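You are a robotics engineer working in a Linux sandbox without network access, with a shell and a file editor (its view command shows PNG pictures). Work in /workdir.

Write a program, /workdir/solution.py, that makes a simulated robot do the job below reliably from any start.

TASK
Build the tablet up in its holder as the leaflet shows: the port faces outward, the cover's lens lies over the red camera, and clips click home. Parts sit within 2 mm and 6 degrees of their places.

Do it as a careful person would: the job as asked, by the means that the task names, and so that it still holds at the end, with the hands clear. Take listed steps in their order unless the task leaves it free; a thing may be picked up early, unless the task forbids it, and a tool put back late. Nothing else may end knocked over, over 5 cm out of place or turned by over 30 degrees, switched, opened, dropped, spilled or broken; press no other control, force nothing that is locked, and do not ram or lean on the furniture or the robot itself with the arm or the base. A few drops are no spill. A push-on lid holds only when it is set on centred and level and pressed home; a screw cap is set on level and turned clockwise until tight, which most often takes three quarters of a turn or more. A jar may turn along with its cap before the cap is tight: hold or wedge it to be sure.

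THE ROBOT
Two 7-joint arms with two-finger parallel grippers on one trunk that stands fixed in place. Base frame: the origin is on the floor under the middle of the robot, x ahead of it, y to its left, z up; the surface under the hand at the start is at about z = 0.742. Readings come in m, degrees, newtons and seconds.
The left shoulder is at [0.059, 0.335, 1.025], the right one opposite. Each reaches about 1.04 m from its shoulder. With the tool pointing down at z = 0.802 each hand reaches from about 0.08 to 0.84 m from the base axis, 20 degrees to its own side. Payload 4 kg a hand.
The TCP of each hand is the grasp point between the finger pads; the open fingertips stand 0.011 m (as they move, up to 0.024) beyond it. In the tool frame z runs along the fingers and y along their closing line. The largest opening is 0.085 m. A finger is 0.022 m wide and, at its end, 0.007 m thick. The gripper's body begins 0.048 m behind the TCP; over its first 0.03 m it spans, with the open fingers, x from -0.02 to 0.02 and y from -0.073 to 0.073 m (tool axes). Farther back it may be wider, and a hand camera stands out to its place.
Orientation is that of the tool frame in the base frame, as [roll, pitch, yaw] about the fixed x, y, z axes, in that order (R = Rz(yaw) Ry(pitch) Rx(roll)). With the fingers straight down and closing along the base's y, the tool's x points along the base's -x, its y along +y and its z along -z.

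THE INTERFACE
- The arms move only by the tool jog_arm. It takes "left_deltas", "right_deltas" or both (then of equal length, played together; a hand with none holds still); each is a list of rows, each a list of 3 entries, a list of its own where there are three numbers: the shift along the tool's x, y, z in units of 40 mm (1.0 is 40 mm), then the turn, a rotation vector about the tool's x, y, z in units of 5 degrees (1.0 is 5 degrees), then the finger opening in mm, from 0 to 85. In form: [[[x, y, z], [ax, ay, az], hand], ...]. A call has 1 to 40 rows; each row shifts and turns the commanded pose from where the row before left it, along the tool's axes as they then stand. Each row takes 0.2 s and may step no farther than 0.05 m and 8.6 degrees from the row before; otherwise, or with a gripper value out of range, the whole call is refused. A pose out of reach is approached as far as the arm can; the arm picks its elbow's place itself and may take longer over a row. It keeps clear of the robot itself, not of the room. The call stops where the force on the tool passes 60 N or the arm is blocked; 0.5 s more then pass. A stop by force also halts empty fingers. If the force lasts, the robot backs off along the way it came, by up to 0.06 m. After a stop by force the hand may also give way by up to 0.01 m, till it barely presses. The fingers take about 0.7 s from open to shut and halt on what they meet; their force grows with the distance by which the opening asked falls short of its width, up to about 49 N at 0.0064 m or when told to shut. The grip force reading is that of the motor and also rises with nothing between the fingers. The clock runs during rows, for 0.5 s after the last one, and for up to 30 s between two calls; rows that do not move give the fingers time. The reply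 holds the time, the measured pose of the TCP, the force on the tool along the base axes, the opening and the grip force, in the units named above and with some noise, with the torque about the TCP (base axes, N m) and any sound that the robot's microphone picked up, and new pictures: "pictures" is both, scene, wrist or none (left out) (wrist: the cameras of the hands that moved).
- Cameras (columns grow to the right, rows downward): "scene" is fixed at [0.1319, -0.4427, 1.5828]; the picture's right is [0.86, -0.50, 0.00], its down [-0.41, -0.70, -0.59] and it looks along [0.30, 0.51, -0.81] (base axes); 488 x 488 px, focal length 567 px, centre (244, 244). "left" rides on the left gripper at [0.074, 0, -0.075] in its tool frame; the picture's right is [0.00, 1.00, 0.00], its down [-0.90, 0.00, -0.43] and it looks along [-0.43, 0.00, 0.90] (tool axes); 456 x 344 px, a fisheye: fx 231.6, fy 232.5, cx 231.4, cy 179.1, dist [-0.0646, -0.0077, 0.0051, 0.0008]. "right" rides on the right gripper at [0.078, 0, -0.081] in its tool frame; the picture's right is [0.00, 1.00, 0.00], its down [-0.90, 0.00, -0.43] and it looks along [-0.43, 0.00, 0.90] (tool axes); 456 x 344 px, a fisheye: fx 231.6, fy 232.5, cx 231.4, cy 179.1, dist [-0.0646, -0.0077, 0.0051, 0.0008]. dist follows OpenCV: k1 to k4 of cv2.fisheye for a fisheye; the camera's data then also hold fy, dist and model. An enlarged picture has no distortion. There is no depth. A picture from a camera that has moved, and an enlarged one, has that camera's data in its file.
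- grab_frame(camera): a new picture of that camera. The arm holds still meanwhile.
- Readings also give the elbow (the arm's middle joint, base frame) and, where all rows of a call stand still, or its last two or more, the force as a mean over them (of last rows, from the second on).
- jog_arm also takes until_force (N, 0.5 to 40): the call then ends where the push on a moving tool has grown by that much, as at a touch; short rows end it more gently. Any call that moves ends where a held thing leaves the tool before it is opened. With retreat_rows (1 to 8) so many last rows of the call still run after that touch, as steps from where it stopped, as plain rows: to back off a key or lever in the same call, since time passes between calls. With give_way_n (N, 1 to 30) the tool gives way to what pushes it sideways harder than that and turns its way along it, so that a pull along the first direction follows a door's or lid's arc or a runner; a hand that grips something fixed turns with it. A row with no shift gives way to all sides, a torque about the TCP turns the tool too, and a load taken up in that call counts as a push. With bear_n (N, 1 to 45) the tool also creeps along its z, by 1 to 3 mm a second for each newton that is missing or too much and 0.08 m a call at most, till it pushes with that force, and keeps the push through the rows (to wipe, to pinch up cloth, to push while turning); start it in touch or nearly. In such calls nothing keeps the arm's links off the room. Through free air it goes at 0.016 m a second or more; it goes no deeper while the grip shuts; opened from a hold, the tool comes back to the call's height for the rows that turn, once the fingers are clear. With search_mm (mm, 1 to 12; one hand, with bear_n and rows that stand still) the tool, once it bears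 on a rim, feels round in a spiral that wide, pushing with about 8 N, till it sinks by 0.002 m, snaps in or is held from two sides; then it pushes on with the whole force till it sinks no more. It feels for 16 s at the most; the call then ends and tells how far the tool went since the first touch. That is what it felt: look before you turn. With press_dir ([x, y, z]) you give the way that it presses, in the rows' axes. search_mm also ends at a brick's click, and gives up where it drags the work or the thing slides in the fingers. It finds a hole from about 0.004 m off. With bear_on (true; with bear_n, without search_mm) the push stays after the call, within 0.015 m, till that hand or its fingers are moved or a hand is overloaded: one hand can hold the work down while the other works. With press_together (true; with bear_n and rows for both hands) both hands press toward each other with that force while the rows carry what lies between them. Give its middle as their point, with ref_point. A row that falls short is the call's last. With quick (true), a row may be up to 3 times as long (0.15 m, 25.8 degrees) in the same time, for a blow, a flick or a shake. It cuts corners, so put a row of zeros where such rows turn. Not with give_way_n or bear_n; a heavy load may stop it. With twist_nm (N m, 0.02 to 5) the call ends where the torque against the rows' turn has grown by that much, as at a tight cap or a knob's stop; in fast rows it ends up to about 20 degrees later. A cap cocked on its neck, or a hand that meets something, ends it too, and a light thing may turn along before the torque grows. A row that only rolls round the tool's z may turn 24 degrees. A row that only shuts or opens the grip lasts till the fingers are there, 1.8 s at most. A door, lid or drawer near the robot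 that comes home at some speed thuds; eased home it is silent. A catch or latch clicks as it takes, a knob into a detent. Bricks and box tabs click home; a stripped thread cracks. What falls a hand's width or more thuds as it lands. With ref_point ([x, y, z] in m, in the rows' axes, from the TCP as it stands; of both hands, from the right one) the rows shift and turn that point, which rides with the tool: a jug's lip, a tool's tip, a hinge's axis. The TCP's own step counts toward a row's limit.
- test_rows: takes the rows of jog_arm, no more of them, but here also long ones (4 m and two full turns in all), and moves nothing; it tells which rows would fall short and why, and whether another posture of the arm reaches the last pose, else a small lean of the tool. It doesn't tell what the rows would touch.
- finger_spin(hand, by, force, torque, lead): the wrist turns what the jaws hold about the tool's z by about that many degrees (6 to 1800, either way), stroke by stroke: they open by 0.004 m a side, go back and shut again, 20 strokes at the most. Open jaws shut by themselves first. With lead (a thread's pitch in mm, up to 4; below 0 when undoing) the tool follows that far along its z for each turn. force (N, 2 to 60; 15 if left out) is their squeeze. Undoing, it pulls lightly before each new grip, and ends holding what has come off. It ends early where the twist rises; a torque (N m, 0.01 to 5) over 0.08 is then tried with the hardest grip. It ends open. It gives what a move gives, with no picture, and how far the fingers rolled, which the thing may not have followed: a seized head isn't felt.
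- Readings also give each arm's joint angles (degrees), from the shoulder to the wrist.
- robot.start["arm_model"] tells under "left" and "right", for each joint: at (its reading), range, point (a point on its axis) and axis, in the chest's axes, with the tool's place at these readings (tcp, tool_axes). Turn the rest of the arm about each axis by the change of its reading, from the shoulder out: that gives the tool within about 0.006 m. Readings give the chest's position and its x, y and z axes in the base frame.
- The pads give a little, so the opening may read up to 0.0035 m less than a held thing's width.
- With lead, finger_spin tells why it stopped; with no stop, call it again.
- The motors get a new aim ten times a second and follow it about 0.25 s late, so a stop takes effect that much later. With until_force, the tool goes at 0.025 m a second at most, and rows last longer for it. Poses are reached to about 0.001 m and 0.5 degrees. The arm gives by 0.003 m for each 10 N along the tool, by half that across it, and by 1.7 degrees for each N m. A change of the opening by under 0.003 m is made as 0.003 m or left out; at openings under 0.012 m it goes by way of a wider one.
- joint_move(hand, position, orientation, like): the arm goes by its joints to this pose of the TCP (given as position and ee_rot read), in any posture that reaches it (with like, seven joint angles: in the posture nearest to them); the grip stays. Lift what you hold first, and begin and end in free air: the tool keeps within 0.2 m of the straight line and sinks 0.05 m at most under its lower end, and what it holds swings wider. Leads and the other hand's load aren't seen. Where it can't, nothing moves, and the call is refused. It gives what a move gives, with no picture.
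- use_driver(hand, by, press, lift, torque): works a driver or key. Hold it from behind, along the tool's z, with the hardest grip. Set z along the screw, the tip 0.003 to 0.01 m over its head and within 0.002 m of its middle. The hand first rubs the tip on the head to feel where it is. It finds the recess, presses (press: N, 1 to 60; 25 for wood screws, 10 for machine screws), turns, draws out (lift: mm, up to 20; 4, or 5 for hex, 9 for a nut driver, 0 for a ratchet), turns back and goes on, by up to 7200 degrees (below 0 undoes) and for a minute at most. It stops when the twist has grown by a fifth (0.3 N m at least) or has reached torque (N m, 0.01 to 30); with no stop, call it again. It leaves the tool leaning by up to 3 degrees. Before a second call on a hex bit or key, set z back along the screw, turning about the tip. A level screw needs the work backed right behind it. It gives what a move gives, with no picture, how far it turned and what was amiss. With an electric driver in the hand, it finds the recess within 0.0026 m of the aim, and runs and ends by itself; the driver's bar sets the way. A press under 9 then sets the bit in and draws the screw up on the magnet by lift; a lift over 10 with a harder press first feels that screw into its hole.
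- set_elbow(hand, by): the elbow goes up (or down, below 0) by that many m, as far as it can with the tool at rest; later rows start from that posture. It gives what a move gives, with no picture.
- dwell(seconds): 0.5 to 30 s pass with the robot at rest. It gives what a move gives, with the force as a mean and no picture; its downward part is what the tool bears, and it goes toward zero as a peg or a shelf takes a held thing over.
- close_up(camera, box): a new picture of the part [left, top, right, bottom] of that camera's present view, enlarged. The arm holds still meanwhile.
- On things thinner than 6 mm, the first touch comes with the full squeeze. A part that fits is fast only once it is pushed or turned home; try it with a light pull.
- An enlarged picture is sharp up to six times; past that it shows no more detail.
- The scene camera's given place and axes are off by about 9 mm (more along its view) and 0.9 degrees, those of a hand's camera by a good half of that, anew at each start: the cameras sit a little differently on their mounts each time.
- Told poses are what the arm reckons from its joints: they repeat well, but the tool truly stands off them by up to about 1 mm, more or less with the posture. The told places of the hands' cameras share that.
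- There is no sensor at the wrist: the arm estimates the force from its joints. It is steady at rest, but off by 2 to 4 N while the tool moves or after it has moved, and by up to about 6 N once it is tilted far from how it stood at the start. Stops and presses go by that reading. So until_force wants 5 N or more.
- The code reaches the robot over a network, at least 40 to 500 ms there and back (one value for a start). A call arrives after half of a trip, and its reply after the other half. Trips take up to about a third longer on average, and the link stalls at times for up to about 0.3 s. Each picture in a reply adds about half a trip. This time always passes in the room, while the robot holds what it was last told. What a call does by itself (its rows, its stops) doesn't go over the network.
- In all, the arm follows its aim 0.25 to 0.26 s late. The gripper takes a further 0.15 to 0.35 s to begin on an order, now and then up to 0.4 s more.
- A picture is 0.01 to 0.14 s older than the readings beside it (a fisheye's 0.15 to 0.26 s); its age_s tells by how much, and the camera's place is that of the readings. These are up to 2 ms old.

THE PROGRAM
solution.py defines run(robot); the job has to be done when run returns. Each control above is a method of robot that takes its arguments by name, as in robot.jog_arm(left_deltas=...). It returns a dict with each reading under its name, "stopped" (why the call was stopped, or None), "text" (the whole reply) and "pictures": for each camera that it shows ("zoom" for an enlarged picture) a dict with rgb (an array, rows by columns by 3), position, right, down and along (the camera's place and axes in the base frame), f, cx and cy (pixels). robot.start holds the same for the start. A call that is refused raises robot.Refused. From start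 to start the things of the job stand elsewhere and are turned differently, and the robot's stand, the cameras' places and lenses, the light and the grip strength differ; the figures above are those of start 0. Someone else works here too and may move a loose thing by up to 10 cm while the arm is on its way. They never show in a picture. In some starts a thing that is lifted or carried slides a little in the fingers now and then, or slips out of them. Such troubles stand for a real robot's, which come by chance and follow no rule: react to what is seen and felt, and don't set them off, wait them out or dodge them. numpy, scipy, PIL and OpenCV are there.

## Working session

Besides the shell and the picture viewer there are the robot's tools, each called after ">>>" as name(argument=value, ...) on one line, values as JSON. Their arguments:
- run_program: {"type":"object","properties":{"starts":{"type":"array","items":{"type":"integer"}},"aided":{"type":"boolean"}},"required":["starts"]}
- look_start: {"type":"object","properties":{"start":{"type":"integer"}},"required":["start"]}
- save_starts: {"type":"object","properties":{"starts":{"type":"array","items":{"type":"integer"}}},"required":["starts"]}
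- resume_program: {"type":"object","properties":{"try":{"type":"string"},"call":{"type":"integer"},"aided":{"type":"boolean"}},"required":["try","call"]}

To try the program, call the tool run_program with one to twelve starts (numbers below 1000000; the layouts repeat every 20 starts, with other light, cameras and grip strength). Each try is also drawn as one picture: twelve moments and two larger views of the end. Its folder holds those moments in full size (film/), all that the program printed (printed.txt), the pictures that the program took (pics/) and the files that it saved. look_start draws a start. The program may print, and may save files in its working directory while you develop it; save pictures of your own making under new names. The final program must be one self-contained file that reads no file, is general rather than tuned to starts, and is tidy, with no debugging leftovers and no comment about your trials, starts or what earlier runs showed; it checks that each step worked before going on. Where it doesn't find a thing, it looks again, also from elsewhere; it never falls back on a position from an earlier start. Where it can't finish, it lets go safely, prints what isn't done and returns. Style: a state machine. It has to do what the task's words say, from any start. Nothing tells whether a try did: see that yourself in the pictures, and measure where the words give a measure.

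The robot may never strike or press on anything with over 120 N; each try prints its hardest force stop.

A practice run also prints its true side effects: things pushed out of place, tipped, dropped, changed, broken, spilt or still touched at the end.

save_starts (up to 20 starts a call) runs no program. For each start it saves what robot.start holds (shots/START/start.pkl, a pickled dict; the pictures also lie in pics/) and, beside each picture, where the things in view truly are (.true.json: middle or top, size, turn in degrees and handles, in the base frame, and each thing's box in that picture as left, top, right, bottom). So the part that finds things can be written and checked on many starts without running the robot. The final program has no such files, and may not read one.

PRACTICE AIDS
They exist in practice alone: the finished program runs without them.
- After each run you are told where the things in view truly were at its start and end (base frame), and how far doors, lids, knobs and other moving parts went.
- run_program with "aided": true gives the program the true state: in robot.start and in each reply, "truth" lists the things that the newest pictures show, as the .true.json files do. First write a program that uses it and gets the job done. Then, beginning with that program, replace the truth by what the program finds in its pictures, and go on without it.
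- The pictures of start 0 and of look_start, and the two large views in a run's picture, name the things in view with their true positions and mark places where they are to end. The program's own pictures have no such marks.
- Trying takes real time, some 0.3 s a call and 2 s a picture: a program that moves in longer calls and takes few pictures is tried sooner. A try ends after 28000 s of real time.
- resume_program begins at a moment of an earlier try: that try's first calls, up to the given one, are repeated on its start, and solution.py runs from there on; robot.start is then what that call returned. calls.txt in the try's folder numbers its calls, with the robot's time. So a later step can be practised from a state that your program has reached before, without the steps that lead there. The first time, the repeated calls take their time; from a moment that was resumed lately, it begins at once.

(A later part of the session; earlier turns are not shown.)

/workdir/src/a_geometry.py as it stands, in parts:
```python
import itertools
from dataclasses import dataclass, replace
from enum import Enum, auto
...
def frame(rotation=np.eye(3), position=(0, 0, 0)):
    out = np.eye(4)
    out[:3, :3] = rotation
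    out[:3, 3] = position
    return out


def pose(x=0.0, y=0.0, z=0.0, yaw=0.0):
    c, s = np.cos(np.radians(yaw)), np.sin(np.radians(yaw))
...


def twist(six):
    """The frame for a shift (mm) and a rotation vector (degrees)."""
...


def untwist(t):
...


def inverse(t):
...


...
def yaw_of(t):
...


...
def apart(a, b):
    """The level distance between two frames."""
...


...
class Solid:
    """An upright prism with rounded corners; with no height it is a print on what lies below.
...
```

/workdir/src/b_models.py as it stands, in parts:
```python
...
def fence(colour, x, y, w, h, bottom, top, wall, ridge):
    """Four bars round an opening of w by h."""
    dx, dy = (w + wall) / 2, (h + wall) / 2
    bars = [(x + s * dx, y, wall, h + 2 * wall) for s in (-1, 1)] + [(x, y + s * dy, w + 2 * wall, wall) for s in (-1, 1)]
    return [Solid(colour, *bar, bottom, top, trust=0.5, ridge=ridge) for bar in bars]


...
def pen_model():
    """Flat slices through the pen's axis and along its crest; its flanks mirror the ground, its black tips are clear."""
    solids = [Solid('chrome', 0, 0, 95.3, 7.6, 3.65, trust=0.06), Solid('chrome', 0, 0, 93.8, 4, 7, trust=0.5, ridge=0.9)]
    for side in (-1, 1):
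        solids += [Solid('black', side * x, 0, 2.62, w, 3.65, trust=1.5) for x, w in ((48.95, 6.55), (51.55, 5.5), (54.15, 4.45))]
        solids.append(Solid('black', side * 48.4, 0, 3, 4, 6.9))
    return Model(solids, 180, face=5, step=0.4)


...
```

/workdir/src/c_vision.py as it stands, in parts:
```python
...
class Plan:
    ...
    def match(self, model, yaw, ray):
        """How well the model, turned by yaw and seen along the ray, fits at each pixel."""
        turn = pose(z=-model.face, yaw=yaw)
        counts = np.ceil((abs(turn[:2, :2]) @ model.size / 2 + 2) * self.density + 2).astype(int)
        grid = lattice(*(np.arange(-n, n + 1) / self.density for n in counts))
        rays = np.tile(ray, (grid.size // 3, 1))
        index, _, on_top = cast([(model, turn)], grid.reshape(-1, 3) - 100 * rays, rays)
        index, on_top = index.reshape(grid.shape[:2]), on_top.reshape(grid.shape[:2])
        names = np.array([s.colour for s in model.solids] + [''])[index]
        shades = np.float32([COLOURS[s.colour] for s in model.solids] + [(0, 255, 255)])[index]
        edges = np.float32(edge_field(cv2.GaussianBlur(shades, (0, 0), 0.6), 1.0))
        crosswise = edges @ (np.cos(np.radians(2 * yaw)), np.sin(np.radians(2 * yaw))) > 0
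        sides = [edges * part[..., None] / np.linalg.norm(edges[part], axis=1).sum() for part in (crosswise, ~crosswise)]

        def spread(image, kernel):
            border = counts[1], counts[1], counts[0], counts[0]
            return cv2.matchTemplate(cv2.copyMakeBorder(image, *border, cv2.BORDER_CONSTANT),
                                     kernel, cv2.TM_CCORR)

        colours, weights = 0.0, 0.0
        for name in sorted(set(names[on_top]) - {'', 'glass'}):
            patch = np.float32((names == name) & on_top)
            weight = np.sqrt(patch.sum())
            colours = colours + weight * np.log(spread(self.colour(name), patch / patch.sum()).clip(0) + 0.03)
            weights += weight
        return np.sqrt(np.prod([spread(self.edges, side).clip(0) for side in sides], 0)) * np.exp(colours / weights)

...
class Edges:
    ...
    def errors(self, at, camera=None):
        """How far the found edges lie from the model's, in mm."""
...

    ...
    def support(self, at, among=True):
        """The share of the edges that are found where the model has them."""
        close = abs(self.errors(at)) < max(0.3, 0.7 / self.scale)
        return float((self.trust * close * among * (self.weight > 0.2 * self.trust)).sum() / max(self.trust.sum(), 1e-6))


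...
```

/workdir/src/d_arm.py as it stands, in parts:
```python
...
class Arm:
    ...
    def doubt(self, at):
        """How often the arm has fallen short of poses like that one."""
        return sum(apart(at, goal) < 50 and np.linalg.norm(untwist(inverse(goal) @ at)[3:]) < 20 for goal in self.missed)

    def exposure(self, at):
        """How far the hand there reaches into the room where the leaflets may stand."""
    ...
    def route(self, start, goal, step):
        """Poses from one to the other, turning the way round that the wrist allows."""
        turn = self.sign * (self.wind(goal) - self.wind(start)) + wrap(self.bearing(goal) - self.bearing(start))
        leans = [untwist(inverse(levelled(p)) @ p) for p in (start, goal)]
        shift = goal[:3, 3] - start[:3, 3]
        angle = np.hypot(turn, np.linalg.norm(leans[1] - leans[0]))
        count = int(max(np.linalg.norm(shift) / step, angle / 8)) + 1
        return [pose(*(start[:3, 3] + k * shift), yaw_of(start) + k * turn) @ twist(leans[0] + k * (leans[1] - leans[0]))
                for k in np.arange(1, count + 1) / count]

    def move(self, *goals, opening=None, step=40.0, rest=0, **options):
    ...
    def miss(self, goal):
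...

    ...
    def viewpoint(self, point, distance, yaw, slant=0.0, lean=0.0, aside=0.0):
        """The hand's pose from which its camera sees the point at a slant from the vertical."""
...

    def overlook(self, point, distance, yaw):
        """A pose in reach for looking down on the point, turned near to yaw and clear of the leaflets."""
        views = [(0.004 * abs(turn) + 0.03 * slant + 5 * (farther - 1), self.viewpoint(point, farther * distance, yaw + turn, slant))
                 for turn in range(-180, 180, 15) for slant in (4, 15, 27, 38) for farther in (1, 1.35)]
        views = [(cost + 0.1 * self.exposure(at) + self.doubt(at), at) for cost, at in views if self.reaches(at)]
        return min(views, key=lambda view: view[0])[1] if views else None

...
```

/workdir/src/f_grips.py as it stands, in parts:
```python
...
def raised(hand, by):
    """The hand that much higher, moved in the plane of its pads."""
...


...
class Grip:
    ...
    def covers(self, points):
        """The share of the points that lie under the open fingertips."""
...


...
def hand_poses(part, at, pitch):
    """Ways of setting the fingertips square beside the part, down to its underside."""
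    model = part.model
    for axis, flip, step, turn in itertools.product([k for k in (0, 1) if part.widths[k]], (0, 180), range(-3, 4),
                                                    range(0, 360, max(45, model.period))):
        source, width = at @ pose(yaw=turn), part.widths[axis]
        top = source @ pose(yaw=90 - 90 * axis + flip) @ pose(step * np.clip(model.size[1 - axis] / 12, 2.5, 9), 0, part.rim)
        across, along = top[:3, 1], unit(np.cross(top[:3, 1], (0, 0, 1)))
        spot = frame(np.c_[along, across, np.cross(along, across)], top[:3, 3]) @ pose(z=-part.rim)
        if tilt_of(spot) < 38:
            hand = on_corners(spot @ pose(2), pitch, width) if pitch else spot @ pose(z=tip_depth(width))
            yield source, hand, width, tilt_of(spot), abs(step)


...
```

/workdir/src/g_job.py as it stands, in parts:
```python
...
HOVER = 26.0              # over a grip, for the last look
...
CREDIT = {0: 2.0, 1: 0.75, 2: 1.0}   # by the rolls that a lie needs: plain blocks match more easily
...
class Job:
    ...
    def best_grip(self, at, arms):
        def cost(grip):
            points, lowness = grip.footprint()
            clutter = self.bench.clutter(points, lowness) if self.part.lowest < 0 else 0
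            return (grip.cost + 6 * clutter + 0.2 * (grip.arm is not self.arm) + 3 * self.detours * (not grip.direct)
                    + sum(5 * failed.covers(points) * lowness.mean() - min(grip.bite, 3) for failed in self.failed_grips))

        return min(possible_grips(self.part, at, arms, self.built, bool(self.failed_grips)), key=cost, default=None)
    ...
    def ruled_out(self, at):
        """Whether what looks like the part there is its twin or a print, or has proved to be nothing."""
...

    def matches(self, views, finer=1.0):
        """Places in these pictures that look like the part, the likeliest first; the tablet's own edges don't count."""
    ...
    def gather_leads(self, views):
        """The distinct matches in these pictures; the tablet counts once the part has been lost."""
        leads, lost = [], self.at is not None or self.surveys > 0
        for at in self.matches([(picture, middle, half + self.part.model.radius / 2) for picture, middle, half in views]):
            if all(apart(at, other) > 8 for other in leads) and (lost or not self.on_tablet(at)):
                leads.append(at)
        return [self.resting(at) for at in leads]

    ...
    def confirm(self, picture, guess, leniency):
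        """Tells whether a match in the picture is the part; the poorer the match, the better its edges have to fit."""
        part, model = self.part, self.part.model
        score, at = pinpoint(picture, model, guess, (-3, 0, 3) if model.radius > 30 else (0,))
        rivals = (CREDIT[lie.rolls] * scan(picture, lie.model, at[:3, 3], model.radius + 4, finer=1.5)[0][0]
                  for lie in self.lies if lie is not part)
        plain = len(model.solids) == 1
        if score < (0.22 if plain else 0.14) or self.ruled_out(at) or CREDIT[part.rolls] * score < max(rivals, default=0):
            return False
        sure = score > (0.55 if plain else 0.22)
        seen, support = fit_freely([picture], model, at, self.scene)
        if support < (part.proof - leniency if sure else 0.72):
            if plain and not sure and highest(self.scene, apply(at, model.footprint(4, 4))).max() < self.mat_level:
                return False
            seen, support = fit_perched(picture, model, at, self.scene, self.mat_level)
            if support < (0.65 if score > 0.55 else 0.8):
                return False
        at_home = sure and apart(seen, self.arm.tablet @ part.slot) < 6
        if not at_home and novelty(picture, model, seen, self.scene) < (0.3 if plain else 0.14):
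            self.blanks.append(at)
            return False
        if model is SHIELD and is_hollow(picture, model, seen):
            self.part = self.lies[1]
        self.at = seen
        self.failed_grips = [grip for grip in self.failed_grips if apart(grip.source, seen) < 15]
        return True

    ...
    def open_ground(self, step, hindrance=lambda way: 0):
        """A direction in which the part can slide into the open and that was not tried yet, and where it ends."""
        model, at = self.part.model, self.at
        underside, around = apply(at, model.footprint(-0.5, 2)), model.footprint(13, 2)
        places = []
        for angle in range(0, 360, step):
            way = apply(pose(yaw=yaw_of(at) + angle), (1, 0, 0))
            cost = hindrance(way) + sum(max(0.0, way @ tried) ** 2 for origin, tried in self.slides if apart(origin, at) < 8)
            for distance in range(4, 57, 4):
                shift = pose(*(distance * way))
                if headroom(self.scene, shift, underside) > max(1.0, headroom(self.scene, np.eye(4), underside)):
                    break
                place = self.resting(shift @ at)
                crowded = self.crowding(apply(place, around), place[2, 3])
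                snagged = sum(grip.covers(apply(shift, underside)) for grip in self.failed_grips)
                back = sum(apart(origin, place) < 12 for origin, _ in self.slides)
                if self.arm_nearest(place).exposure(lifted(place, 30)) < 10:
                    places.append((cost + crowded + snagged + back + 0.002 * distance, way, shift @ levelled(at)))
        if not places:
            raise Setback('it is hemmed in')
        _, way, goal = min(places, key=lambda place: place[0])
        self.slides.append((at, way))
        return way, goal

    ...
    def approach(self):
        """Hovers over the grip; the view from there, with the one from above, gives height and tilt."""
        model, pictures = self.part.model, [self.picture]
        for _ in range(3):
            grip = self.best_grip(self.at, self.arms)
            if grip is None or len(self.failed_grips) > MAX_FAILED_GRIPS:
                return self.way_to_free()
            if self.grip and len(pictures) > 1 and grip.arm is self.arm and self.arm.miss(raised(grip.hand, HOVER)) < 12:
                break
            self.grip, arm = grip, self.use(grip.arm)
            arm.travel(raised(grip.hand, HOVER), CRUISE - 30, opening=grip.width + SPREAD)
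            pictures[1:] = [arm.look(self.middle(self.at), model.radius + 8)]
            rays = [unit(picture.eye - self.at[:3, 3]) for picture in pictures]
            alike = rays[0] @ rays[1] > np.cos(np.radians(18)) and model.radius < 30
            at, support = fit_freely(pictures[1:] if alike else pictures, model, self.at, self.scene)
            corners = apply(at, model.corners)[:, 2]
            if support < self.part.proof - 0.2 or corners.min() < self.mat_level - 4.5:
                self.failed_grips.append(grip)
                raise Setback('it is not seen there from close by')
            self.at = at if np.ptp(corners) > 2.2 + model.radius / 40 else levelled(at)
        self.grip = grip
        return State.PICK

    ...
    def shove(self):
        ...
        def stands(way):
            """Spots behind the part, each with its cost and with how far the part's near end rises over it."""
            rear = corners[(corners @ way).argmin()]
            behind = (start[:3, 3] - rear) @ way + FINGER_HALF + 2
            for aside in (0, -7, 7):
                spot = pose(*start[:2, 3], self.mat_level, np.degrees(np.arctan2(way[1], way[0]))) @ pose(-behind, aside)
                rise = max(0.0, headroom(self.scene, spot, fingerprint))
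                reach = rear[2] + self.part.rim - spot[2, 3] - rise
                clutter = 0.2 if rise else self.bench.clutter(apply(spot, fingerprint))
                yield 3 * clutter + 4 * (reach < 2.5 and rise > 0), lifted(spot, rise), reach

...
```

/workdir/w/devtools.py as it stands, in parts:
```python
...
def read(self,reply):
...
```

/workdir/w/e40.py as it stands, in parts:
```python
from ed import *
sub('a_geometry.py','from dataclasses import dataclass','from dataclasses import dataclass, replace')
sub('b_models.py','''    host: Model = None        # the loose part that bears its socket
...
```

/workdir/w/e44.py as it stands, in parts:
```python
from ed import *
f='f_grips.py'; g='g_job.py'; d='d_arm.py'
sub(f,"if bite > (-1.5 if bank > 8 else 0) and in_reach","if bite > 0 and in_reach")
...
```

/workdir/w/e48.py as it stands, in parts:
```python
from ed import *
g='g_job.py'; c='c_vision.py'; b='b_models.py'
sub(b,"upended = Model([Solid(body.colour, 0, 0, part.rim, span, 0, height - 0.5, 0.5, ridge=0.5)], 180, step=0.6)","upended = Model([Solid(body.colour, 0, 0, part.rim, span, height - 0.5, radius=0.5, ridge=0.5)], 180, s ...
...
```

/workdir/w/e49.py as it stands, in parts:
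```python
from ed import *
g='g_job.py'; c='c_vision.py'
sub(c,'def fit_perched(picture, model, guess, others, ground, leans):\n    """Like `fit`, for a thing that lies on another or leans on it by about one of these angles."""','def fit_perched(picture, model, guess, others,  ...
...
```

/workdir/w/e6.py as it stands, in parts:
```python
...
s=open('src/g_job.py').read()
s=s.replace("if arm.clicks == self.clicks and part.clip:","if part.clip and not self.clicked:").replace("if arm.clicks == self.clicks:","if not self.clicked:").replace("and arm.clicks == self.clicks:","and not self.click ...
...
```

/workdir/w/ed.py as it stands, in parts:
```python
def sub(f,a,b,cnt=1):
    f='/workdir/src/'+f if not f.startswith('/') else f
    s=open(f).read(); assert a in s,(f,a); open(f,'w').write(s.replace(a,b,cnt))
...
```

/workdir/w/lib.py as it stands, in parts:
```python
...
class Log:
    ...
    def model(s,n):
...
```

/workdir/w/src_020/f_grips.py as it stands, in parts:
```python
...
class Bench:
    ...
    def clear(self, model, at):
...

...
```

```bash
cd /workdir/w; cat ed.py; cat > e50.py <<'E'
import re
def sub(f,a,b):
    p='/workdir/src/'+f; s=open(p).read(); assert s.count(a)==1,(f,a,s.count(a)); open(p,'w').write(s.replace(a,b))
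sub('a_geometry.py','import itertools\n','''"""Builds the tablet up in its holder, part by part in the leaflet's order.

The hand cameras are first calibrated on the tablet's frame. Each part is then found by matching a model of it to the
pictures, picked up, measured in the fingers, set in, looked at from above and, where it has clips, pressed home.
`Job` is the state machine that does so. Lengths are in millimetres, angles in degrees, and frames are 4 x 4 matrices.
"""
import itertools
''')
sub('b_models.py',"""    bars = [(x + s * dx, y, wall, h + 2 * wall) for s in (-1, 1)] + [(x, y + s * dy, w + 2 * wall, wall) for s in (-1, 1)]
""","""    bars = [(x + side * dx, y, wall, h + 2 * wall) for side in (-1, 1)]
    bars += [(x, y + side * dy, w + 2 * wall, wall) for side in (-1, 1)]
""")
sub('b_models.py','''    """Flat slices through the pen's axis and along its crest; its flanks mirror the ground, its black tips are clear."""
    solids = [Solid('chrome', 0, 0, 95.3, 7.6, 3.65, trust=0.06), Solid('chrome', 0, 0, 93.8, 4, 7, trust=0.5, ridge=0.9)]
    for side in (-1, 1):
        solids += [Solid('black', side * x, 0, 2.62, w, 3.65, trust=1.5) for x, w in ((48.95, 6.55), (51.55, 5.5), (54.15, 4.45))]
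''','''    """Flat slices through the pen's axis and along its crest; its flanks mirror the ground, but its tips are clear."""
    solids = [Solid('chrome', 0, 0, 95.3, 7.6, 3.65, trust=0.06),
              Solid('chrome', 0, 0, 93.8, 4, 7, trust=0.5, ridge=0.9)]
    for side in (-1, 1):
        solids += [Solid('black', side * x, 0, 2.62, width, 3.65, trust=1.5)
                   for x, width in ((48.95, 6.55), (51.55, 5.5), (54.15, 4.45))]
''')
sub('c_vision.py',"""        sides = [edges * part[..., None] / np.linalg.norm(edges[part], axis=1).sum() for part in (crosswise, ~crosswise)]
""","""        sides = [edges * mask[..., None] / np.linalg.norm(edges[mask], axis=1).sum()
                 for mask in (crosswise, ~crosswise)]
""")
sub('c_vision.py',"""        close = abs(self.errors(at)) < max(0.3, 0.7 / self.scale)
        return float((self.trust * close * among * (self.weight > 0.2 * self.trust)).sum() / max(self.trust.sum(), 1e-6))
""","""        found = (abs(self.errors(at)) < max(0.3, 0.7 / self.scale)) & (self.weight > 0.2 * self.trust)
        return float((self.trust * found * among).sum() / max(self.trust.sum(), 1e-6))
""")
sub('d_arm.py',"""        return sum(apart(at, goal) < 50 and np.linalg.norm(untwist(inverse(goal) @ at)[3:]) < 20 for goal in self.missed)
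""","""        return sum(apart(at, goal) < 50 and np.linalg.norm(untwist(inverse(goal) @ at)[3:]) < 20
                   for goal in self.missed)
""")
sub('d_arm.py',"""        return [pose(*(start[:3, 3] + k * shift), yaw_of(start) + k * turn) @ twist(leans[0] + k * (leans[1] - leans[0]))
                for k in np.arange(1, count + 1) / count]
""","""        return [pose(*(start[:3, 3] + k * shift), yaw_of(start) + k * turn) @ twist((1 - k) * leans[0] + k * leans[1])
                for k in np.arange(1, count + 1) / count]
""")
sub('d_arm.py',"""        views = [(0.004 * abs(turn) + 0.03 * slant + 5 * (farther - 1), self.viewpoint(point, farther * distance, yaw + turn, slant))
""","""        views = [(0.004 * abs(turn) + 0.03 * slant + 5 * (farther - 1),
                  self.viewpoint(point, farther * distance, yaw + turn, slant))
""")
sub('f_grips.py',"""        top = source @ pose(yaw=90 - 90 * axis + flip) @ pose(step * np.clip(model.size[1 - axis] / 12, 2.5, 9), 0, part.rim)
""","""        offset = step * np.clip(model.size[1 - axis] / 12, 2.5, 9)
        top = source @ pose(yaw=90 - 90 * axis + flip) @ pose(offset, 0, part.rim)
""")
sub('g_job.py',"""            return (grip.cost + 6 * clutter + 0.2 * (grip.arm is not self.arm) + 3 * self.detours * (not grip.direct)
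                    + sum(5 * failed.covers(points) * lowness.mean() - min(grip.bite, 3) for failed in self.failed_grips))
""","""            retry = sum(5 * failed.covers(points) * lowness.mean() - min(grip.bite, 3) for failed in self.failed_grips)
            return (grip.cost + 6 * clutter + retry + 0.2 * (grip.arm is not self.arm)
                    + 3 * self.detours * (not grip.direct))
""")
sub('g_job.py',"""        for at in self.matches([(picture, middle, half + self.part.model.radius / 2) for picture, middle, half in views]):
""","""        margin = self.part.model.radius / 2
        for at in self.matches([(picture, middle, half + margin) for picture, middle, half in views]):
""")
sub('g_job.py',"""        if score < (0.22 if plain else 0.14) or self.ruled_out(at) or CREDIT[part.rolls] * score < max(rivals, default=0):
            return False
""","""        if score < (0.22 if plain else 0.14) or self.ruled_out(at):
            return False
        if CREDIT[part.rolls] * score < max(rivals, default=0):
            return False
""")
sub('g_job.py',"""            cost = hindrance(way) + sum(max(0.0, way @ tried) ** 2 for origin, tried in self.slides if apart(origin, at) < 8)
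""","""            tried = [earlier for origin, earlier in self.slides if apart(origin, at) < 8]
            cost = hindrance(way) + sum(max(0.0, way @ earlier) ** 2 for earlier in tried)
""")
sub('g_job.py',"""            if self.grip and len(pictures) > 1 and grip.arm is self.arm and self.arm.miss(raised(grip.hand, HOVER)) < 12:
""","""            if len(pictures) > 1 and grip.arm is self.arm and self.arm.miss(raised(grip.hand, HOVER)) < 12:
""")
sub('g_job.py',"""            for aside in (0, -7, 7):
                spot = pose(*start[:2, 3], self.mat_level, np.degrees(np.arctan2(way[1], way[0]))) @ pose(-behind, aside)
""","""            heading = pose(*start[:2, 3], self.mat_level, np.degrees(np.arctan2(way[1], way[0])))
            for aside in (0, -7, 7):
                spot = heading @ pose(-behind, aside)
""")
E
python3 e50.py; cd ..; awk 'length>120{print FILENAME":"FNR": "length}' src/*.py; w/mk.sh w/devtools.py; cat w/s.sh
```

```text
def sub(f,a,b,cnt=1):
    f='/workdir/src/'+f if not f.startswith('/') else f
    s=open(f).read(); assert a in s,(f,a); open(f,'w').write(s.replace(a,b,cnt))
def between(f,a,b,new):
    f='/workdir/src/'+f if not f.startswith('/') else f
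    s=open(f).read(); i=s.index(a); j=s.index(b,i+1) if b else len(s); open(f,'w').write(s[:i]+new+s[j:])
#!/bin/bash
# s.sh RUN: setbacks, stops, snaps
for d in /workdir/runs/$1*/; do echo "== $d"; grep -E "^[a-z].*(, [a-z_]+: |: no|: not)|STOP|out of reach|^Not done|^The tablet|SURVEY|NUDGE|^SHOVE|^ROLL|^true|GAVE UP|Traceback|Error|thud" $d/dev.txt | cut -c1-${2:-150} | uniq -c | head -${3:-40}; echo "snaps: $(grep -c 'heard: snap' $d/dev.txt)"; done
```

>>> run_program(starts=[300,302,305,308,312,317], aided=true)

```text
start 300: the program ran to its end; ended at 1584 s after 596 calls; force stops 1, the hardest at 66 N; side effects: none; picture: runs/044_start300/film.png
truly, at the start (base frame, m): tablet speaker middle [0.37, -0.129, 0.745], turned 97.0 degrees; tablet speaker middle [0.324, -0.046, 0.745], turned 72.0 degrees; antenna block middle [0.332, 0.052, 0.745], turned 13.0 degrees; vibration motor middle [0.615, -0.127, 0.745], turned 15.0 degrees; charging port board middle [0.374, -0.031, 0.745], turned 85.0 degrees; large camera middle [0.623, 0.1, 0.746], turned 139.0 degrees; small camera middle [0.43, 0.029, 0.745], turned 71.0 degrees; tablet main board middle [0.463, -0.172, 0.751], turned -92.0 degrees; tablet battery middle [0.538, -0.131, 0.745], turned -86.0 degrees; tablet battery middle [0.521, -0.225, 0.745], turned 179.0 degrees; battery bridge middle [0.265, 0.016, 0.742], turned 77.0 degrees; battery bridge middle [0.315, -0.21, 0.744], turned -172.0 degrees; shield can middle [0.318, -0.136, 0.744], turned 77.0 degrees; card reader middle [0.399, 0.032, 0.744], turned -109.0 degrees; modem module middle [0.558, -0.081, 0.744], turned 171.0 degrees; tablet back cover middle [0.512, 0.253, 0.753], turned 0.0 degrees
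truly, at the end (base frame, m): tablet speaker middle [0.491, 0.121, 0.757], turned 90.0 degrees; tablet speaker middle [0.49, -0.04, 0.757], turned 90.0 degrees; antenna block middle [0.53, 0.124, 0.757], turned -90.0 degrees; charging port board middle [0.554, -0.044, 0.757], turned -90.0 degrees; large camera middle [0.563, 0.119, 0.758], turned -180.0 degrees; small camera middle [0.566, -0.024, 0.757], turned -180.0 degrees; tablet main board middle [0.56, 0.041, 0.756], turned -90.0 degrees; tablet battery middle [0.502, 0.074, 0.757], turned -90.0 degrees; tablet battery middle [0.502, 0.008, 0.757], turned -90.0 degrees; battery bridge middle [0.542, 0.008, 0.759], turned 90.0 degrees; battery bridge middle [0.542, 0.074, 0.759], turned -90.0 degrees; shield can middle [0.563, 0.041, 0.759], turned 90.0 degrees; card reader middle [0.566, 0.072, 0.759], turned -90.0 degrees; modem module middle [0.566, 0.01, 0.759], turned 90.0 degrees; tablet back cover middle [0.52, 0.041, 0.768], turned -90.0 degrees; tablet pen middle [0.478, 0.04, 0.77], turned 90.0 degrees
The tablet is built.

start 302: the program ran to its end; ended at 1205 s after 502 calls; force stops 0; side effects: none; picture: runs/044_start302/film.png
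truly, at the start (base frame, m): tablet speaker middle [0.477, -0.206, 0.745], turned 156.0 degrees; tablet speaker middle [0.372, 0.28, 0.745], turned 149.0 degrees; antenna block middle [0.723, 0.085, 0.745], turned 107.0 degrees; vibration motor middle [0.499, 0.069, 0.745], turned -82.0 degrees; charging port board middle [0.447, 0.125, 0.745], turned -113.0 degrees; large camera middle [0.402, 0.103, 0.746], turned -77.0 degrees; small camera middle [0.537, -0.048, 0.745], turned -94.0 degrees; tablet main board middle [0.54, -0.225, 0.751], turned -90.0 degrees; tablet battery middle [0.675, -0.197, 0.745], turned -92.0 degrees; tablet battery middle [0.697, -0.277, 0.745], turned 7.0 degrees; battery bridge middle [0.446, -0.01, 0.744], turned 136.0 degrees; battery bridge middle [0.583, -0.152, 0.744], turned 35.0 degrees; shield can middle [0.723, -0.092, 0.744], turned -162.0 degrees; card reader middle [0.71, -0.036, 0.744], turned -28.0 degrees; modem module middle [0.41, -0.051, 0.744], turned 82.0 degrees; tablet back cover middle [0.603, 0.184, 0.753], turned -2.0 degrees
truly, at the end (base frame, m): tablet speaker middle [0.59, 0.071, 0.757], turned 90.0 degrees; tablet speaker middle [0.59, -0.091, 0.757], turned 90.0 degrees; antenna block middle [0.631, 0.073, 0.757], turned 89.0 degrees; charging port board middle [0.653, -0.095, 0.757], turned -90.0 degrees; large camera middle [0.662, 0.068, 0.758], turned -90.0 degrees; tablet main board middle [0.66, -0.009, 0.756], turned -90.0 degrees; tablet battery middle [0.603, 0.024, 0.757], turned -90.0 degrees; tablet battery middle [0.603, -0.042, 0.757], turned -90.0 degrees; battery bridge middle [0.642, -0.043, 0.759], turned -90.0 degrees; battery bridge middle [0.642, 0.023, 0.759], turned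 90.0 degrees; modem module middle [0.665, -0.04, 0.759], turned 90.0 degrees; tablet back cover middle [0.62, -0.01, 0.768], turned -90.0 degrees; tablet pen middle [0.578, -0.01, 0.77], turned -90.0 degrees; round cell middle [0.44, 0.525, 0.751], turned -180.0 degrees; charge display middle [0.42, 0.44, 0.747], turned 0.0 degrees; pressing pad middle [0.425, -0.555, 0.744], turned -90.0 degrees
The tablet is built.

start 305: the program ran to its end; ended at 1214 s after 468 calls; force stops 0; side effects: none; picture: runs/044_start305/film.png
truly, at the start (base frame, m): tablet speaker middle [0.709, 0.026, 0.745], turned 178.0 degrees; tablet speaker middle [0.476, 0.092, 0.745], turned -166.0 degrees; antenna block middle [0.47, 0.373, 0.745], turned 39.0 degrees; vibration motor middle [0.524, 0.145, 0.745], turned 165.0 degrees; charging port board middle [0.459, 0.26, 0.745], turned -93.0 degrees; large camera middle [0.417, 0.101, 0.746], turned -129.0 degrees; small camera middle [0.404, -0.074, 0.745], turned 59.0 degrees; tablet main board middle [0.54, -0.125, 0.751], turned -90.0 degrees; tablet battery middle [0.481, 0.017, 0.745], turned -74.0 degrees; tablet battery middle [0.601, -0.098, 0.745], turned 19.0 degrees; battery bridge middle [0.359, 0.086, 0.742], turned 160.0 degrees; battery bridge middle [0.385, -0.016, 0.744], turned 36.0 degrees; shield can middle [0.442, -0.196, 0.744], turned 97.0 degrees; card reader middle [0.494, -0.048, 0.744], turned 111.0 degrees; modem module middle [0.45, -0.152, 0.744], turned -34.0 degrees; tablet back cover middle [0.601, 0.272, 0.753], turned -1.0 degrees
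truly, at the end (base frame, m): tablet speaker middle [0.59, 0.009, 0.757], turned 90.0 degrees; tablet speaker middle [0.591, 0.171, 0.757], turned 90.0 degrees; antenna block middle [0.631, 0.173, 0.757], turned -90.0 degrees; charging port board middle [0.653, 0.005, 0.757], turned -90.0 degrees; large camera middle [0.662, 0.168, 0.758], turned 90.0 degrees; small camera middle [0.665, 0.026, 0.757], turned -180.0 degrees; tablet main board middle [0.66, 0.09, 0.756], turned -90.0 degrees; tablet battery middle [0.602, 0.123, 0.757], turned -90.0 degrees; tablet battery middle [0.602, 0.057, 0.757], turned -90.0 degrees; battery bridge middle [0.642, 0.057, 0.759], turned 89.0 degrees; battery bridge middle [0.642, 0.123, 0.759], turned -90.0 degrees; shield can middle [0.663, 0.09, 0.759], turned 90.0 degrees; card reader middle [0.665, 0.121, 0.759], turned 91.0 degrees; modem module middle [0.665, 0.059, 0.759], turned 90.0 degrees; tablet back cover middle [0.621, 0.09, 0.768], turned -90.0 degrees; tablet pen middle [0.579, 0.09, 0.77], turned -90.0 degrees
The tablet is built.

start 308: the program ran to its end; ended at 1291 s after 536 calls; force stops 0; side effects: none; picture: runs/044_start308/film.png
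truly, at the start (base frame, m): tablet speaker middle [0.437, 0.018, 0.745], turned -107.0 degrees; tablet speaker middle [0.426, 0.355, 0.745], turned -68.0 degrees; antenna block middle [0.458, -0.156, 0.745], turned 165.0 degrees; vibration motor middle [0.478, -0.105, 0.745], turned 128.0 degrees; charging port board middle [0.429, 0.164, 0.745], turned 4.0 degrees; large camera middle [0.52, -0.038, 0.746], turned -125.0 degrees; tablet main board middle [0.54, -0.125, 0.751], turned -90.0 degrees; tablet battery middle [0.681, -0.078, 0.745], turned -153.0 degrees; tablet battery middle [0.715, -0.171, 0.745], turned -180.0 degrees; battery bridge middle [0.581, -0.042, 0.744], turned -126.0 degrees; battery bridge middle [0.399, 0.07, 0.744], turned -141.0 degrees; shield can middle [0.635, -0.15, 0.744], turned -13.0 degrees; card reader middle [0.605, -0.203, 0.744], turned 165.0 degrees; modem module middle [0.433, -0.108, 0.744], turned 25.0 degrees; tablet back cover middle [0.612, 0.303, 0.753], turned 0.0 degrees; tablet pen middle [0.492, 0.106, 0.746], turned -55.0 degrees
truly, at the end (base frame, m): tablet speaker middle [0.59, 0.171, 0.757], turned -90.0 degrees; tablet speaker middle [0.591, 0.009, 0.757], turned -90.0 degrees; antenna block middle [0.63, 0.173, 0.757], turned 90.0 degrees; vibration motor middle [0.626, 0.009, 0.757], turned 138.0 degrees; charging port board middle [0.654, 0.005, 0.757], turned -90.0 degrees; large camera middle [0.662, 0.168, 0.758], turned -90.0 degrees; tablet main board middle [0.66, 0.09, 0.756], turned -90.0 degrees; tablet battery middle [0.602, 0.123, 0.757], turned -90.0 degrees; tablet battery middle [0.603, 0.058, 0.757], turned -90.0 degrees; battery bridge middle [0.642, 0.124, 0.759], turned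 -90.0 degrees; battery bridge middle [0.642, 0.058, 0.759], turned 90.0 degrees; shield can middle [0.663, 0.09, 0.759], turned -90.0 degrees; card reader middle [0.666, 0.121, 0.759], turned -90.0 degrees; modem module middle [0.666, 0.059, 0.759], turned 90.0 degrees; tablet back cover middle [0.62, 0.091, 0.768], turned -90.0 degrees; tablet pen middle [0.578, 0.091, 0.77], turned -90.0 degrees
The tablet is built.

start 312: the program ran to its end; ended at 1123 s after 452 calls; force stops 0; side effects: none; picture: runs/044_start312/film.png
truly, at the start (base frame, m): tablet speaker middle [0.475, 0.095, 0.745], turned 128.0 degrees; tablet speaker middle [0.402, 0.219, 0.745], turned -122.0 degrees; antenna block middle [0.536, -0.03, 0.745], turned 2.0 degrees; vibration motor middle [0.481, -0.12, 0.745], turned 171.0 degrees; charging port board middle [0.607, -0.113, 0.745], turned 122.0 degrees; large camera middle [0.441, 0.045, 0.746], turned 74.0 degrees; small camera middle [0.573, 0.218, 0.745], turned 27.0 degrees; tablet main board middle [0.54, -0.125, 0.751], turned -90.0 degrees; tablet battery middle [0.683, -0.115, 0.745], turned 87.0 degrees; tablet battery middle [0.396, -0.156, 0.745], turned -164.0 degrees; battery bridge middle [0.492, -0.057, 0.744], turned -130.0 degrees; battery bridge middle [0.586, -0.154, 0.744], turned -103.0 degrees; shield can middle [0.433, -0.072, 0.744], turned -10.0 degrees; card reader middle [0.463, 0.171, 0.744], turned 52.0 degrees; modem module middle [0.365, 0.09, 0.744], turned -150.0 degrees; tablet back cover middle [0.612, 0.303, 0.753], turned 0.0 degrees
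truly, at the end (base frame, m): tablet speaker middle [0.59, 0.171, 0.757], turned 90.0 degrees; tablet speaker middle [0.59, 0.009, 0.757], turned 91.0 degrees; antenna block middle [0.631, 0.173, 0.757], turned -89.0 degrees; charging port board middle [0.653, 0.005, 0.757], turned -90.0 degrees; large camera middle [0.662, 0.168, 0.758], turned 89.0 degrees; tablet main board middle [0.66, 0.091, 0.756], turned -90.0 degrees; tablet battery middle [0.603, 0.123, 0.757], turned -90.0 degrees; tablet battery middle [0.603, 0.057, 0.757], turned -90.0 degrees; battery bridge middle [0.642, 0.057, 0.759], turned 90.0 degrees; battery bridge middle [0.642, 0.123, 0.759], turned 90.0 degrees; shield can middle [0.663, 0.091, 0.759], turned 90.0 degrees; card reader middle [0.666, 0.122, 0.759], turned 90.0 degrees; modem module middle [0.666, 0.06, 0.759], turned -90.0 degrees; tablet back cover middle [0.621, 0.09, 0.768], turned -90.0 degrees; tablet pen middle [0.579, 0.09, 0.77], turned -90.0 degrees; torch module middle [0.425, 0.465, 0.748], turned 0.0 degrees
The tablet is built.

start 317: the program ran to its end; ended at 1377 s after 528 calls; force stops 0; side effects: none; picture: runs/044_start317/film.png
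truly, at the start (base frame, m): tablet speaker middle [0.445, -0.103, 0.745], turned 92.0 degrees; tablet speaker middle [0.486, -0.158, 0.745], turned -73.0 degrees; antenna block middle [0.399, 0.297, 0.745], turned 153.0 degrees; vibration motor middle [0.644, -0.126, 0.745], turned -46.0 degrees; charging port board middle [0.437, 0.345, 0.745], turned -154.0 degrees; large camera middle [0.428, 0.252, 0.746], turned 24.0 degrees; small camera middle [0.479, 0.353, 0.745], turned -114.0 degrees; tablet main board middle [0.553, -0.094, 0.751], turned -95.0 degrees; tablet battery middle [0.662, -0.076, 0.745], turned -92.0 degrees; tablet battery middle [0.638, -0.175, 0.745], turned -91.0 degrees; battery bridge middle [0.71, -0.172, 0.744], turned 99.0 degrees; battery bridge middle [0.52, 0.024, 0.744], turned 5.0 degrees; shield can middle [0.418, 0.106, 0.744], turned 141.0 degrees; card reader middle [0.614, 0.215, 0.744], turned 168.0 degrees; modem module middle [0.468, -0.008, 0.744], turned 94.0 degrees; tablet back cover middle [0.612, 0.303, 0.753], turned 0.0 degrees
truly, at the end (base frame, m): tablet speaker middle [0.591, 0.009, 0.757], turned 90.0 degrees; tablet speaker middle [0.591, 0.171, 0.757], turned -90.0 degrees; antenna block middle [0.631, 0.173, 0.757], turned 89.0 degrees; charging port board middle [0.654, 0.005, 0.757], turned -90.0 degrees; large camera middle [0.663, 0.167, 0.758], turned 0.0 degrees; tablet main board middle [0.66, 0.089, 0.756], turned -90.0 degrees; tablet battery middle [0.602, 0.057, 0.757], turned -90.0 degrees; tablet battery middle [0.602, 0.123, 0.757], turned -90.0 degrees; battery bridge middle [0.642, 0.057, 0.759], turned -91.0 degrees; battery bridge middle [0.642, 0.123, 0.759], turned -91.0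 degrees; shield can middle [0.663, 0.089, 0.759], turned 90.0 degrees; card reader middle [0.666, 0.12, 0.759], turned -90.0 degrees; modem module middle [0.666, 0.058, 0.759], turned 90.0 degrees; tablet back cover middle [0.62, 0.09, 0.768], turned -90.0 degrees; tablet pen middle [0.579, 0.088, 0.77], turned -90.0 degrees; charge display middle [0.42, 0.54, 0.747], turned 0.0 degrees
The tablet is built.
```

```bash
cd /workdir; w/s.sh 044 170
```

```text
== /workdir/runs/044_start300/
      1 NUDGE main board [call 224, 600 s, cpu 146]
      1 NUDGE main board [call 233, 634 s, cpu 156]
      1 SHOVE main board [call 244, 678 s, cpu 168]
      1 shield can, pick: the fingers did not close on it
      1 shield can, seat: it cannot be set in as it is held
      1    [398] STOP stopped in row 15 (right hand): the force on the tool passed its limit at 66 N (the readings are from after the stop); the commanded pose is now the measure
      1    [411] STOP stopped in row 6 (right hand): the held thing left the tool; the commanded pose is now the measured one
      1 left battery, carry: it slipped out of the fingers
      1    [471] STOP stopped in row 7 (right hand): the held thing left the tool; the commanded pose is now the measured one
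      1 left bridge, carry: it slipped out of the fingers
      1 The tablet is built.
snaps: 7
== /workdir/runs/044_start302/
      1 large camera, approach: it is not seen there from close by
      1 card reader, approach: it is not seen there from close by
      1 The tablet is built.
snaps: 7
== /workdir/runs/044_start305/
      1 The tablet is built.
snaps: 7
== /workdir/runs/044_start308/
      1 modem, check: it lies off its place
      1 shield can, approach: it is not seen there from close by
      1 right bridge, approach: it is not seen there from close by
      1 The tablet is built.
snaps: 7
== /workdir/runs/044_start312/
      1 The tablet is built.
snaps: 7
== /workdir/runs/044_start317/
      1    [189] STOP stopped in row 19 (left hand): the held thing left the tool; the commanded pose is now the measured one
      1 port board, carry: it slipped out of the fingers
      1 main board, press: it did not go home
      1 NUDGE main board [call 266, 683 s, cpu 173]
      1 The tablet is built.
snaps: 7
```

View /workdir/runs/044_start300/film.png

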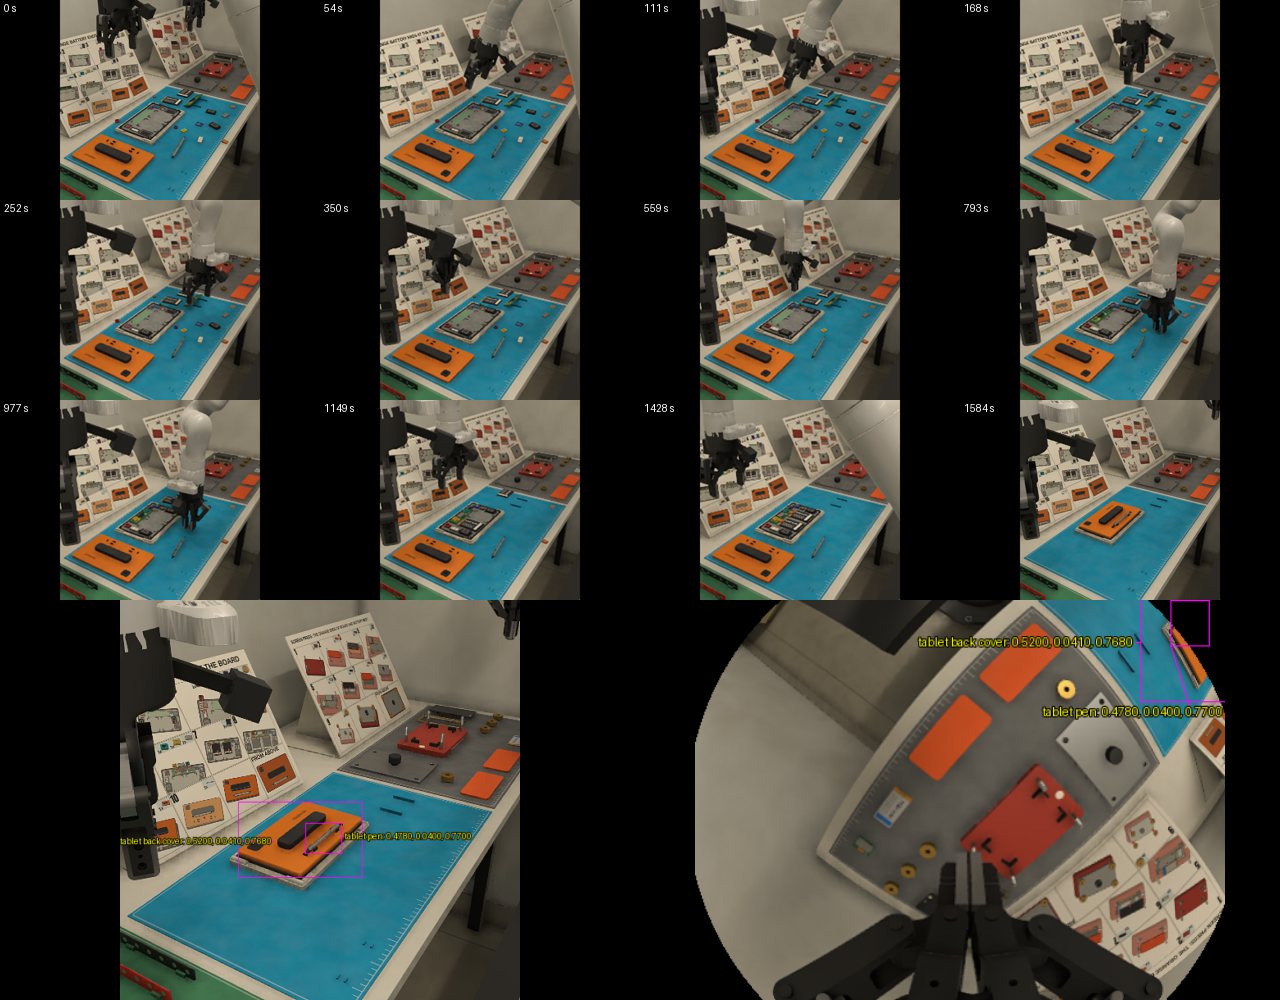

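```bash
cd /workdir; f=runs/044_start300/dev.txt; n=$(grep -n 'FIND main board' $f | head -1 | cut -d: -f1); sed -n "$n,+75p" $f | cut -c1-190
```

```text
FIND main board [call 222, 573 s, cpu 137]
     pinpoint 0.36
     #62 fit_freely BOARD q=0.76 [ 462.23 -171.93  749.26] yaw -92.2 tilt 23.8 d [ -0.49  -1.12   0.53 -23.79  -1.29  -0.49]
APPROACH main board [call 224, 600 s, cpu 146]
NUDGE main board [call 224, 600 s, cpu 146]
     feel 777.7 tips 753.8 rel [-0.25  0.51  6.91] [-1.7, 0.3, 4.7]
     bear 8 z 766.2 [6.0, -0.4, 7.5]
FIND main board [call 230, 629 s, cpu 146]
     pinpoint 0.24
     #63 fit_freely BOARD q=0.81 [ 463.55 -172.08  748.82] yaw -92.2 tilt 22.8 d [  0.    -1.59   0.09 -22.82  -1.08  -0.46]
APPROACH main board [call 233, 634 s, cpu 156]
NUDGE main board [call 233, 634 s, cpu 156]
     feel 777.3 tips 753.4 rel [0.4  0.97 6.92] [1.0, 0.4, 4.3]
     bear 8 z 776.0 [0.8, -4.4, 8.4]
FIND main board [call 239, 661 s, cpu 156]
     pinpoint 0.48
     #64 fit_freely BOARD q=0.71 [ 466.75 -166.13  747.34] yaw -91.0 tilt 15.5 d [ -0.68  -0.47   1.62 -15.5   -1.13   0.14]
APPROACH main board [call 242, 666 s, cpu 166]
     #65 fit_freely BOARD q=0.71 [ 466.6  -166.    748.18] yaw -91.2 tilt 18.0 d [-0.12 -0.37  0.76 -2.48  0.56 -0.06]
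SHOVE main board [call 244, 678 s, cpu 168]
     feel 766.4 tips 742.5 rel [0.8  0.23 5.8 ] [-0.3, 0.9, 3.2]
FIND main board [call 251, 696 s, cpu 168]
     pinpoint 0.48
     #66 fit_freely BOARD q=0.67 [ 477.41 -166.35  743.65] yaw -90.1 tilt 1.4 d [0.19 0.31 0.92 0.9  1.02 0.03]
APPROACH main board [call 253, 699 s, cpu 176]
     #67 fit_freely BOARD q=0.66 [ 477.52 -166.21  743.27] yaw -90.1 tilt 1.7 d [-0.13  0.1  -0.38  0.68 -0.44 -0.05]
PICK main board [call 255, 711 s, cpu 178]
     grip right hand [ 477.51 -168.12  769.1 ] yaw -90 rel [ 1.91 -0.   25.84 -0.   25.   -0.  ] w 30.0 room 0.0 bite 1.3 True cost 1.11 expo 0
     feel 767.9 tips 745.1 rel [ 0.69 -0.08  5.32] [-0.5, -0.9, 3.6]
     fingers 28.0 -> 30.1, 20 N [-0.3, -2.1, 4.4]
CARRY main board [call 261, 724 s, cpu 178]
SEAT main board [call 262, 727 s, cpu 178]
     #68 fit BOARD q=0.77 [562.13  39.69 766.45] yaw -89.5 tilt 0.1 d [ 0.64  1.22  0.13 -0.12  0.06  0.59]
     #69 fit built q=0.76 [520.92  40.38 754.56] yaw -90.1 tilt 0.0 d [-0.09  0.26  0.04 -0.01  0.01 -0.07]
     feel None tips 759.7 rel [ 0.38  0.1  -0.85] [0.8, -0.3, -0.9]
     fingers 33.5 -> 33.3, 0 N [1.1, 0.0, -1.0]
CHECK main board [call 268, 737 s, cpu 178]
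     pinpoint 0.51
     #70 fit_freely BOARD q=0.73 [560.36  40.78 755.62] yaw -90.2 tilt 1.0 d [-0.36  0.19  1.1   0.16  1.02 -0.04]
     #71 fit built q=0.74 [520.74  40.4  754.56] yaw -90.0 tilt 0.0 d [-0.12  0.07  0.03 -0.    0.01  0.04]
     offset main board [-0.37  0.13  1.06  0.16  1.01 -0.19]
PRESS main board [call 270, 739 s, cpu 188]
     feel 782.9 tips 759.0 rel [0.81 0.37 6.5 ] [-1.3, -1.0, 3.7]
CHOOSE main board [call 274, 759 s, cpu 188]
     leads [(559.0, -81.0, 743.0, 176), (429.0, 29.0, 743.0, 149), (469.0, -203.0, 743.0, 81), (616.0, -128.0, 743.0, 95), (325.0, -46.0, 743.0, 163)]
FIND modem [call 274, 759 s, cpu 194]
     pinpoint 0.75
     #72 fit_freely MODEM q=0.84 [558.41 -80.82 742.69] yaw 169.8 tilt 0.2 d [-0.11  0.13 -0.03  0.24 -0.01  0.43]
APPROACH modem [call 276, 768 s, cpu 195]
     #73 fit_freely MODEM q=0.82 [558.48 -81.   742.72] yaw 170.6 tilt 0.3 d [-0.1   0.16  0.03  0.09 -0.08  0.84]
PICK modem [call 278, 773 s, cpu 197]
     grip right hand [557.26 -88.4  767.17] yaw -99 rel [ 0.    7.5  24.45  0.    0.   90.  ] w 18.0 room 0.4 bite 2.6 False cost 2.67 expo 0
     feel 766.5 tips 742.7 rel [0.84 0.7  5.96] [-1.0, 0.1, 3.4]
     fingers 13.0 -> 17.8, 20 N [-0.5, 0.9, 1.3]
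SET_ASIDE modem [call 284, 786 s, cpu 198]
     feel 766.6 tips 742.5 rel [0.48 0.1  7.75] [-0.9, -0.3, 2.9]
     fingers 21.5 -> 21.3, 0 N [-0.6, -0.1, 0.4]
FIND modem [call 289, 798 s, cpu 199]
     pinpoint 0.74
     #74 fit_freely MODEM q=0.92 [355.65  14.72 742.69] yaw 171.0 tilt 0.2 d [-0.14 -0.12 -0.04  0.06  0.16  1.66]
APPROACH modem [call 291, 804 s, cpu 200]
     #75 fit_freely MODEM q=0.93 [355.67  14.71 742.54] yaw 171.0 tilt 0.3 d [-0.02 -0.   -0.15  0.01  0.11  0.01]
PICK modem [call 293, 809 s, cpu 202]
     grip right hand [355.67  14.71 767.69] yaw -9 rel [ 0.    0.   25.14  0.    0.    0.  ] w 13.0 room 1.0 bite 2.0 True cost -0.49 expo 0
     feel 766.6 tips 742.6 rel [0.53 0.69 6.02] [0.0, 0.2, 3.0]
     fingers 8.0 -> 13.3, 22 N [0.4, 0.9, -0.1]
CARRY modem [call 299, 822 s, cpu 202]
SEAT modem [call 300, 826 s, cpu 202]
     #76 fit MODEM q=1.00 [566.25   9.26 768.82] yaw -90.3 tilt 2.1 d [ 0.59  0.41  0.15 -0.09 -1.9  -0.18]
     #77 fit built q=0.76 [520.82  40.17 754.52] yaw -90.2 tilt 0.0 d [ 0.16  0.12 -0.01  0.   -0.01 -0.24]
     #78 fit BOARD q=0.84 [560.49  40.83 754.49] yaw -90.3 tilt 0.0 d [-0.83  0.17 -0.03 -0.    0.   -0.08]
     feel 783.5 tips 759.4 rel [0.9  0.1  8.02] [-1.1, -1.1, 3.4]
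     fingers 16.5 -> 16.1, 0 N [0.2, 0.0, 0.0]
CHECK modem [call 306, 836 s, cpu 202]
     pinpoint 0.92
     #79 fit_freely MODEM q=0.90 [566.15  10.02 756.55] yaw 89.9 tilt 0.4 d [-0.04  0.02  0.03  0.36  0.18 -0.58]
```

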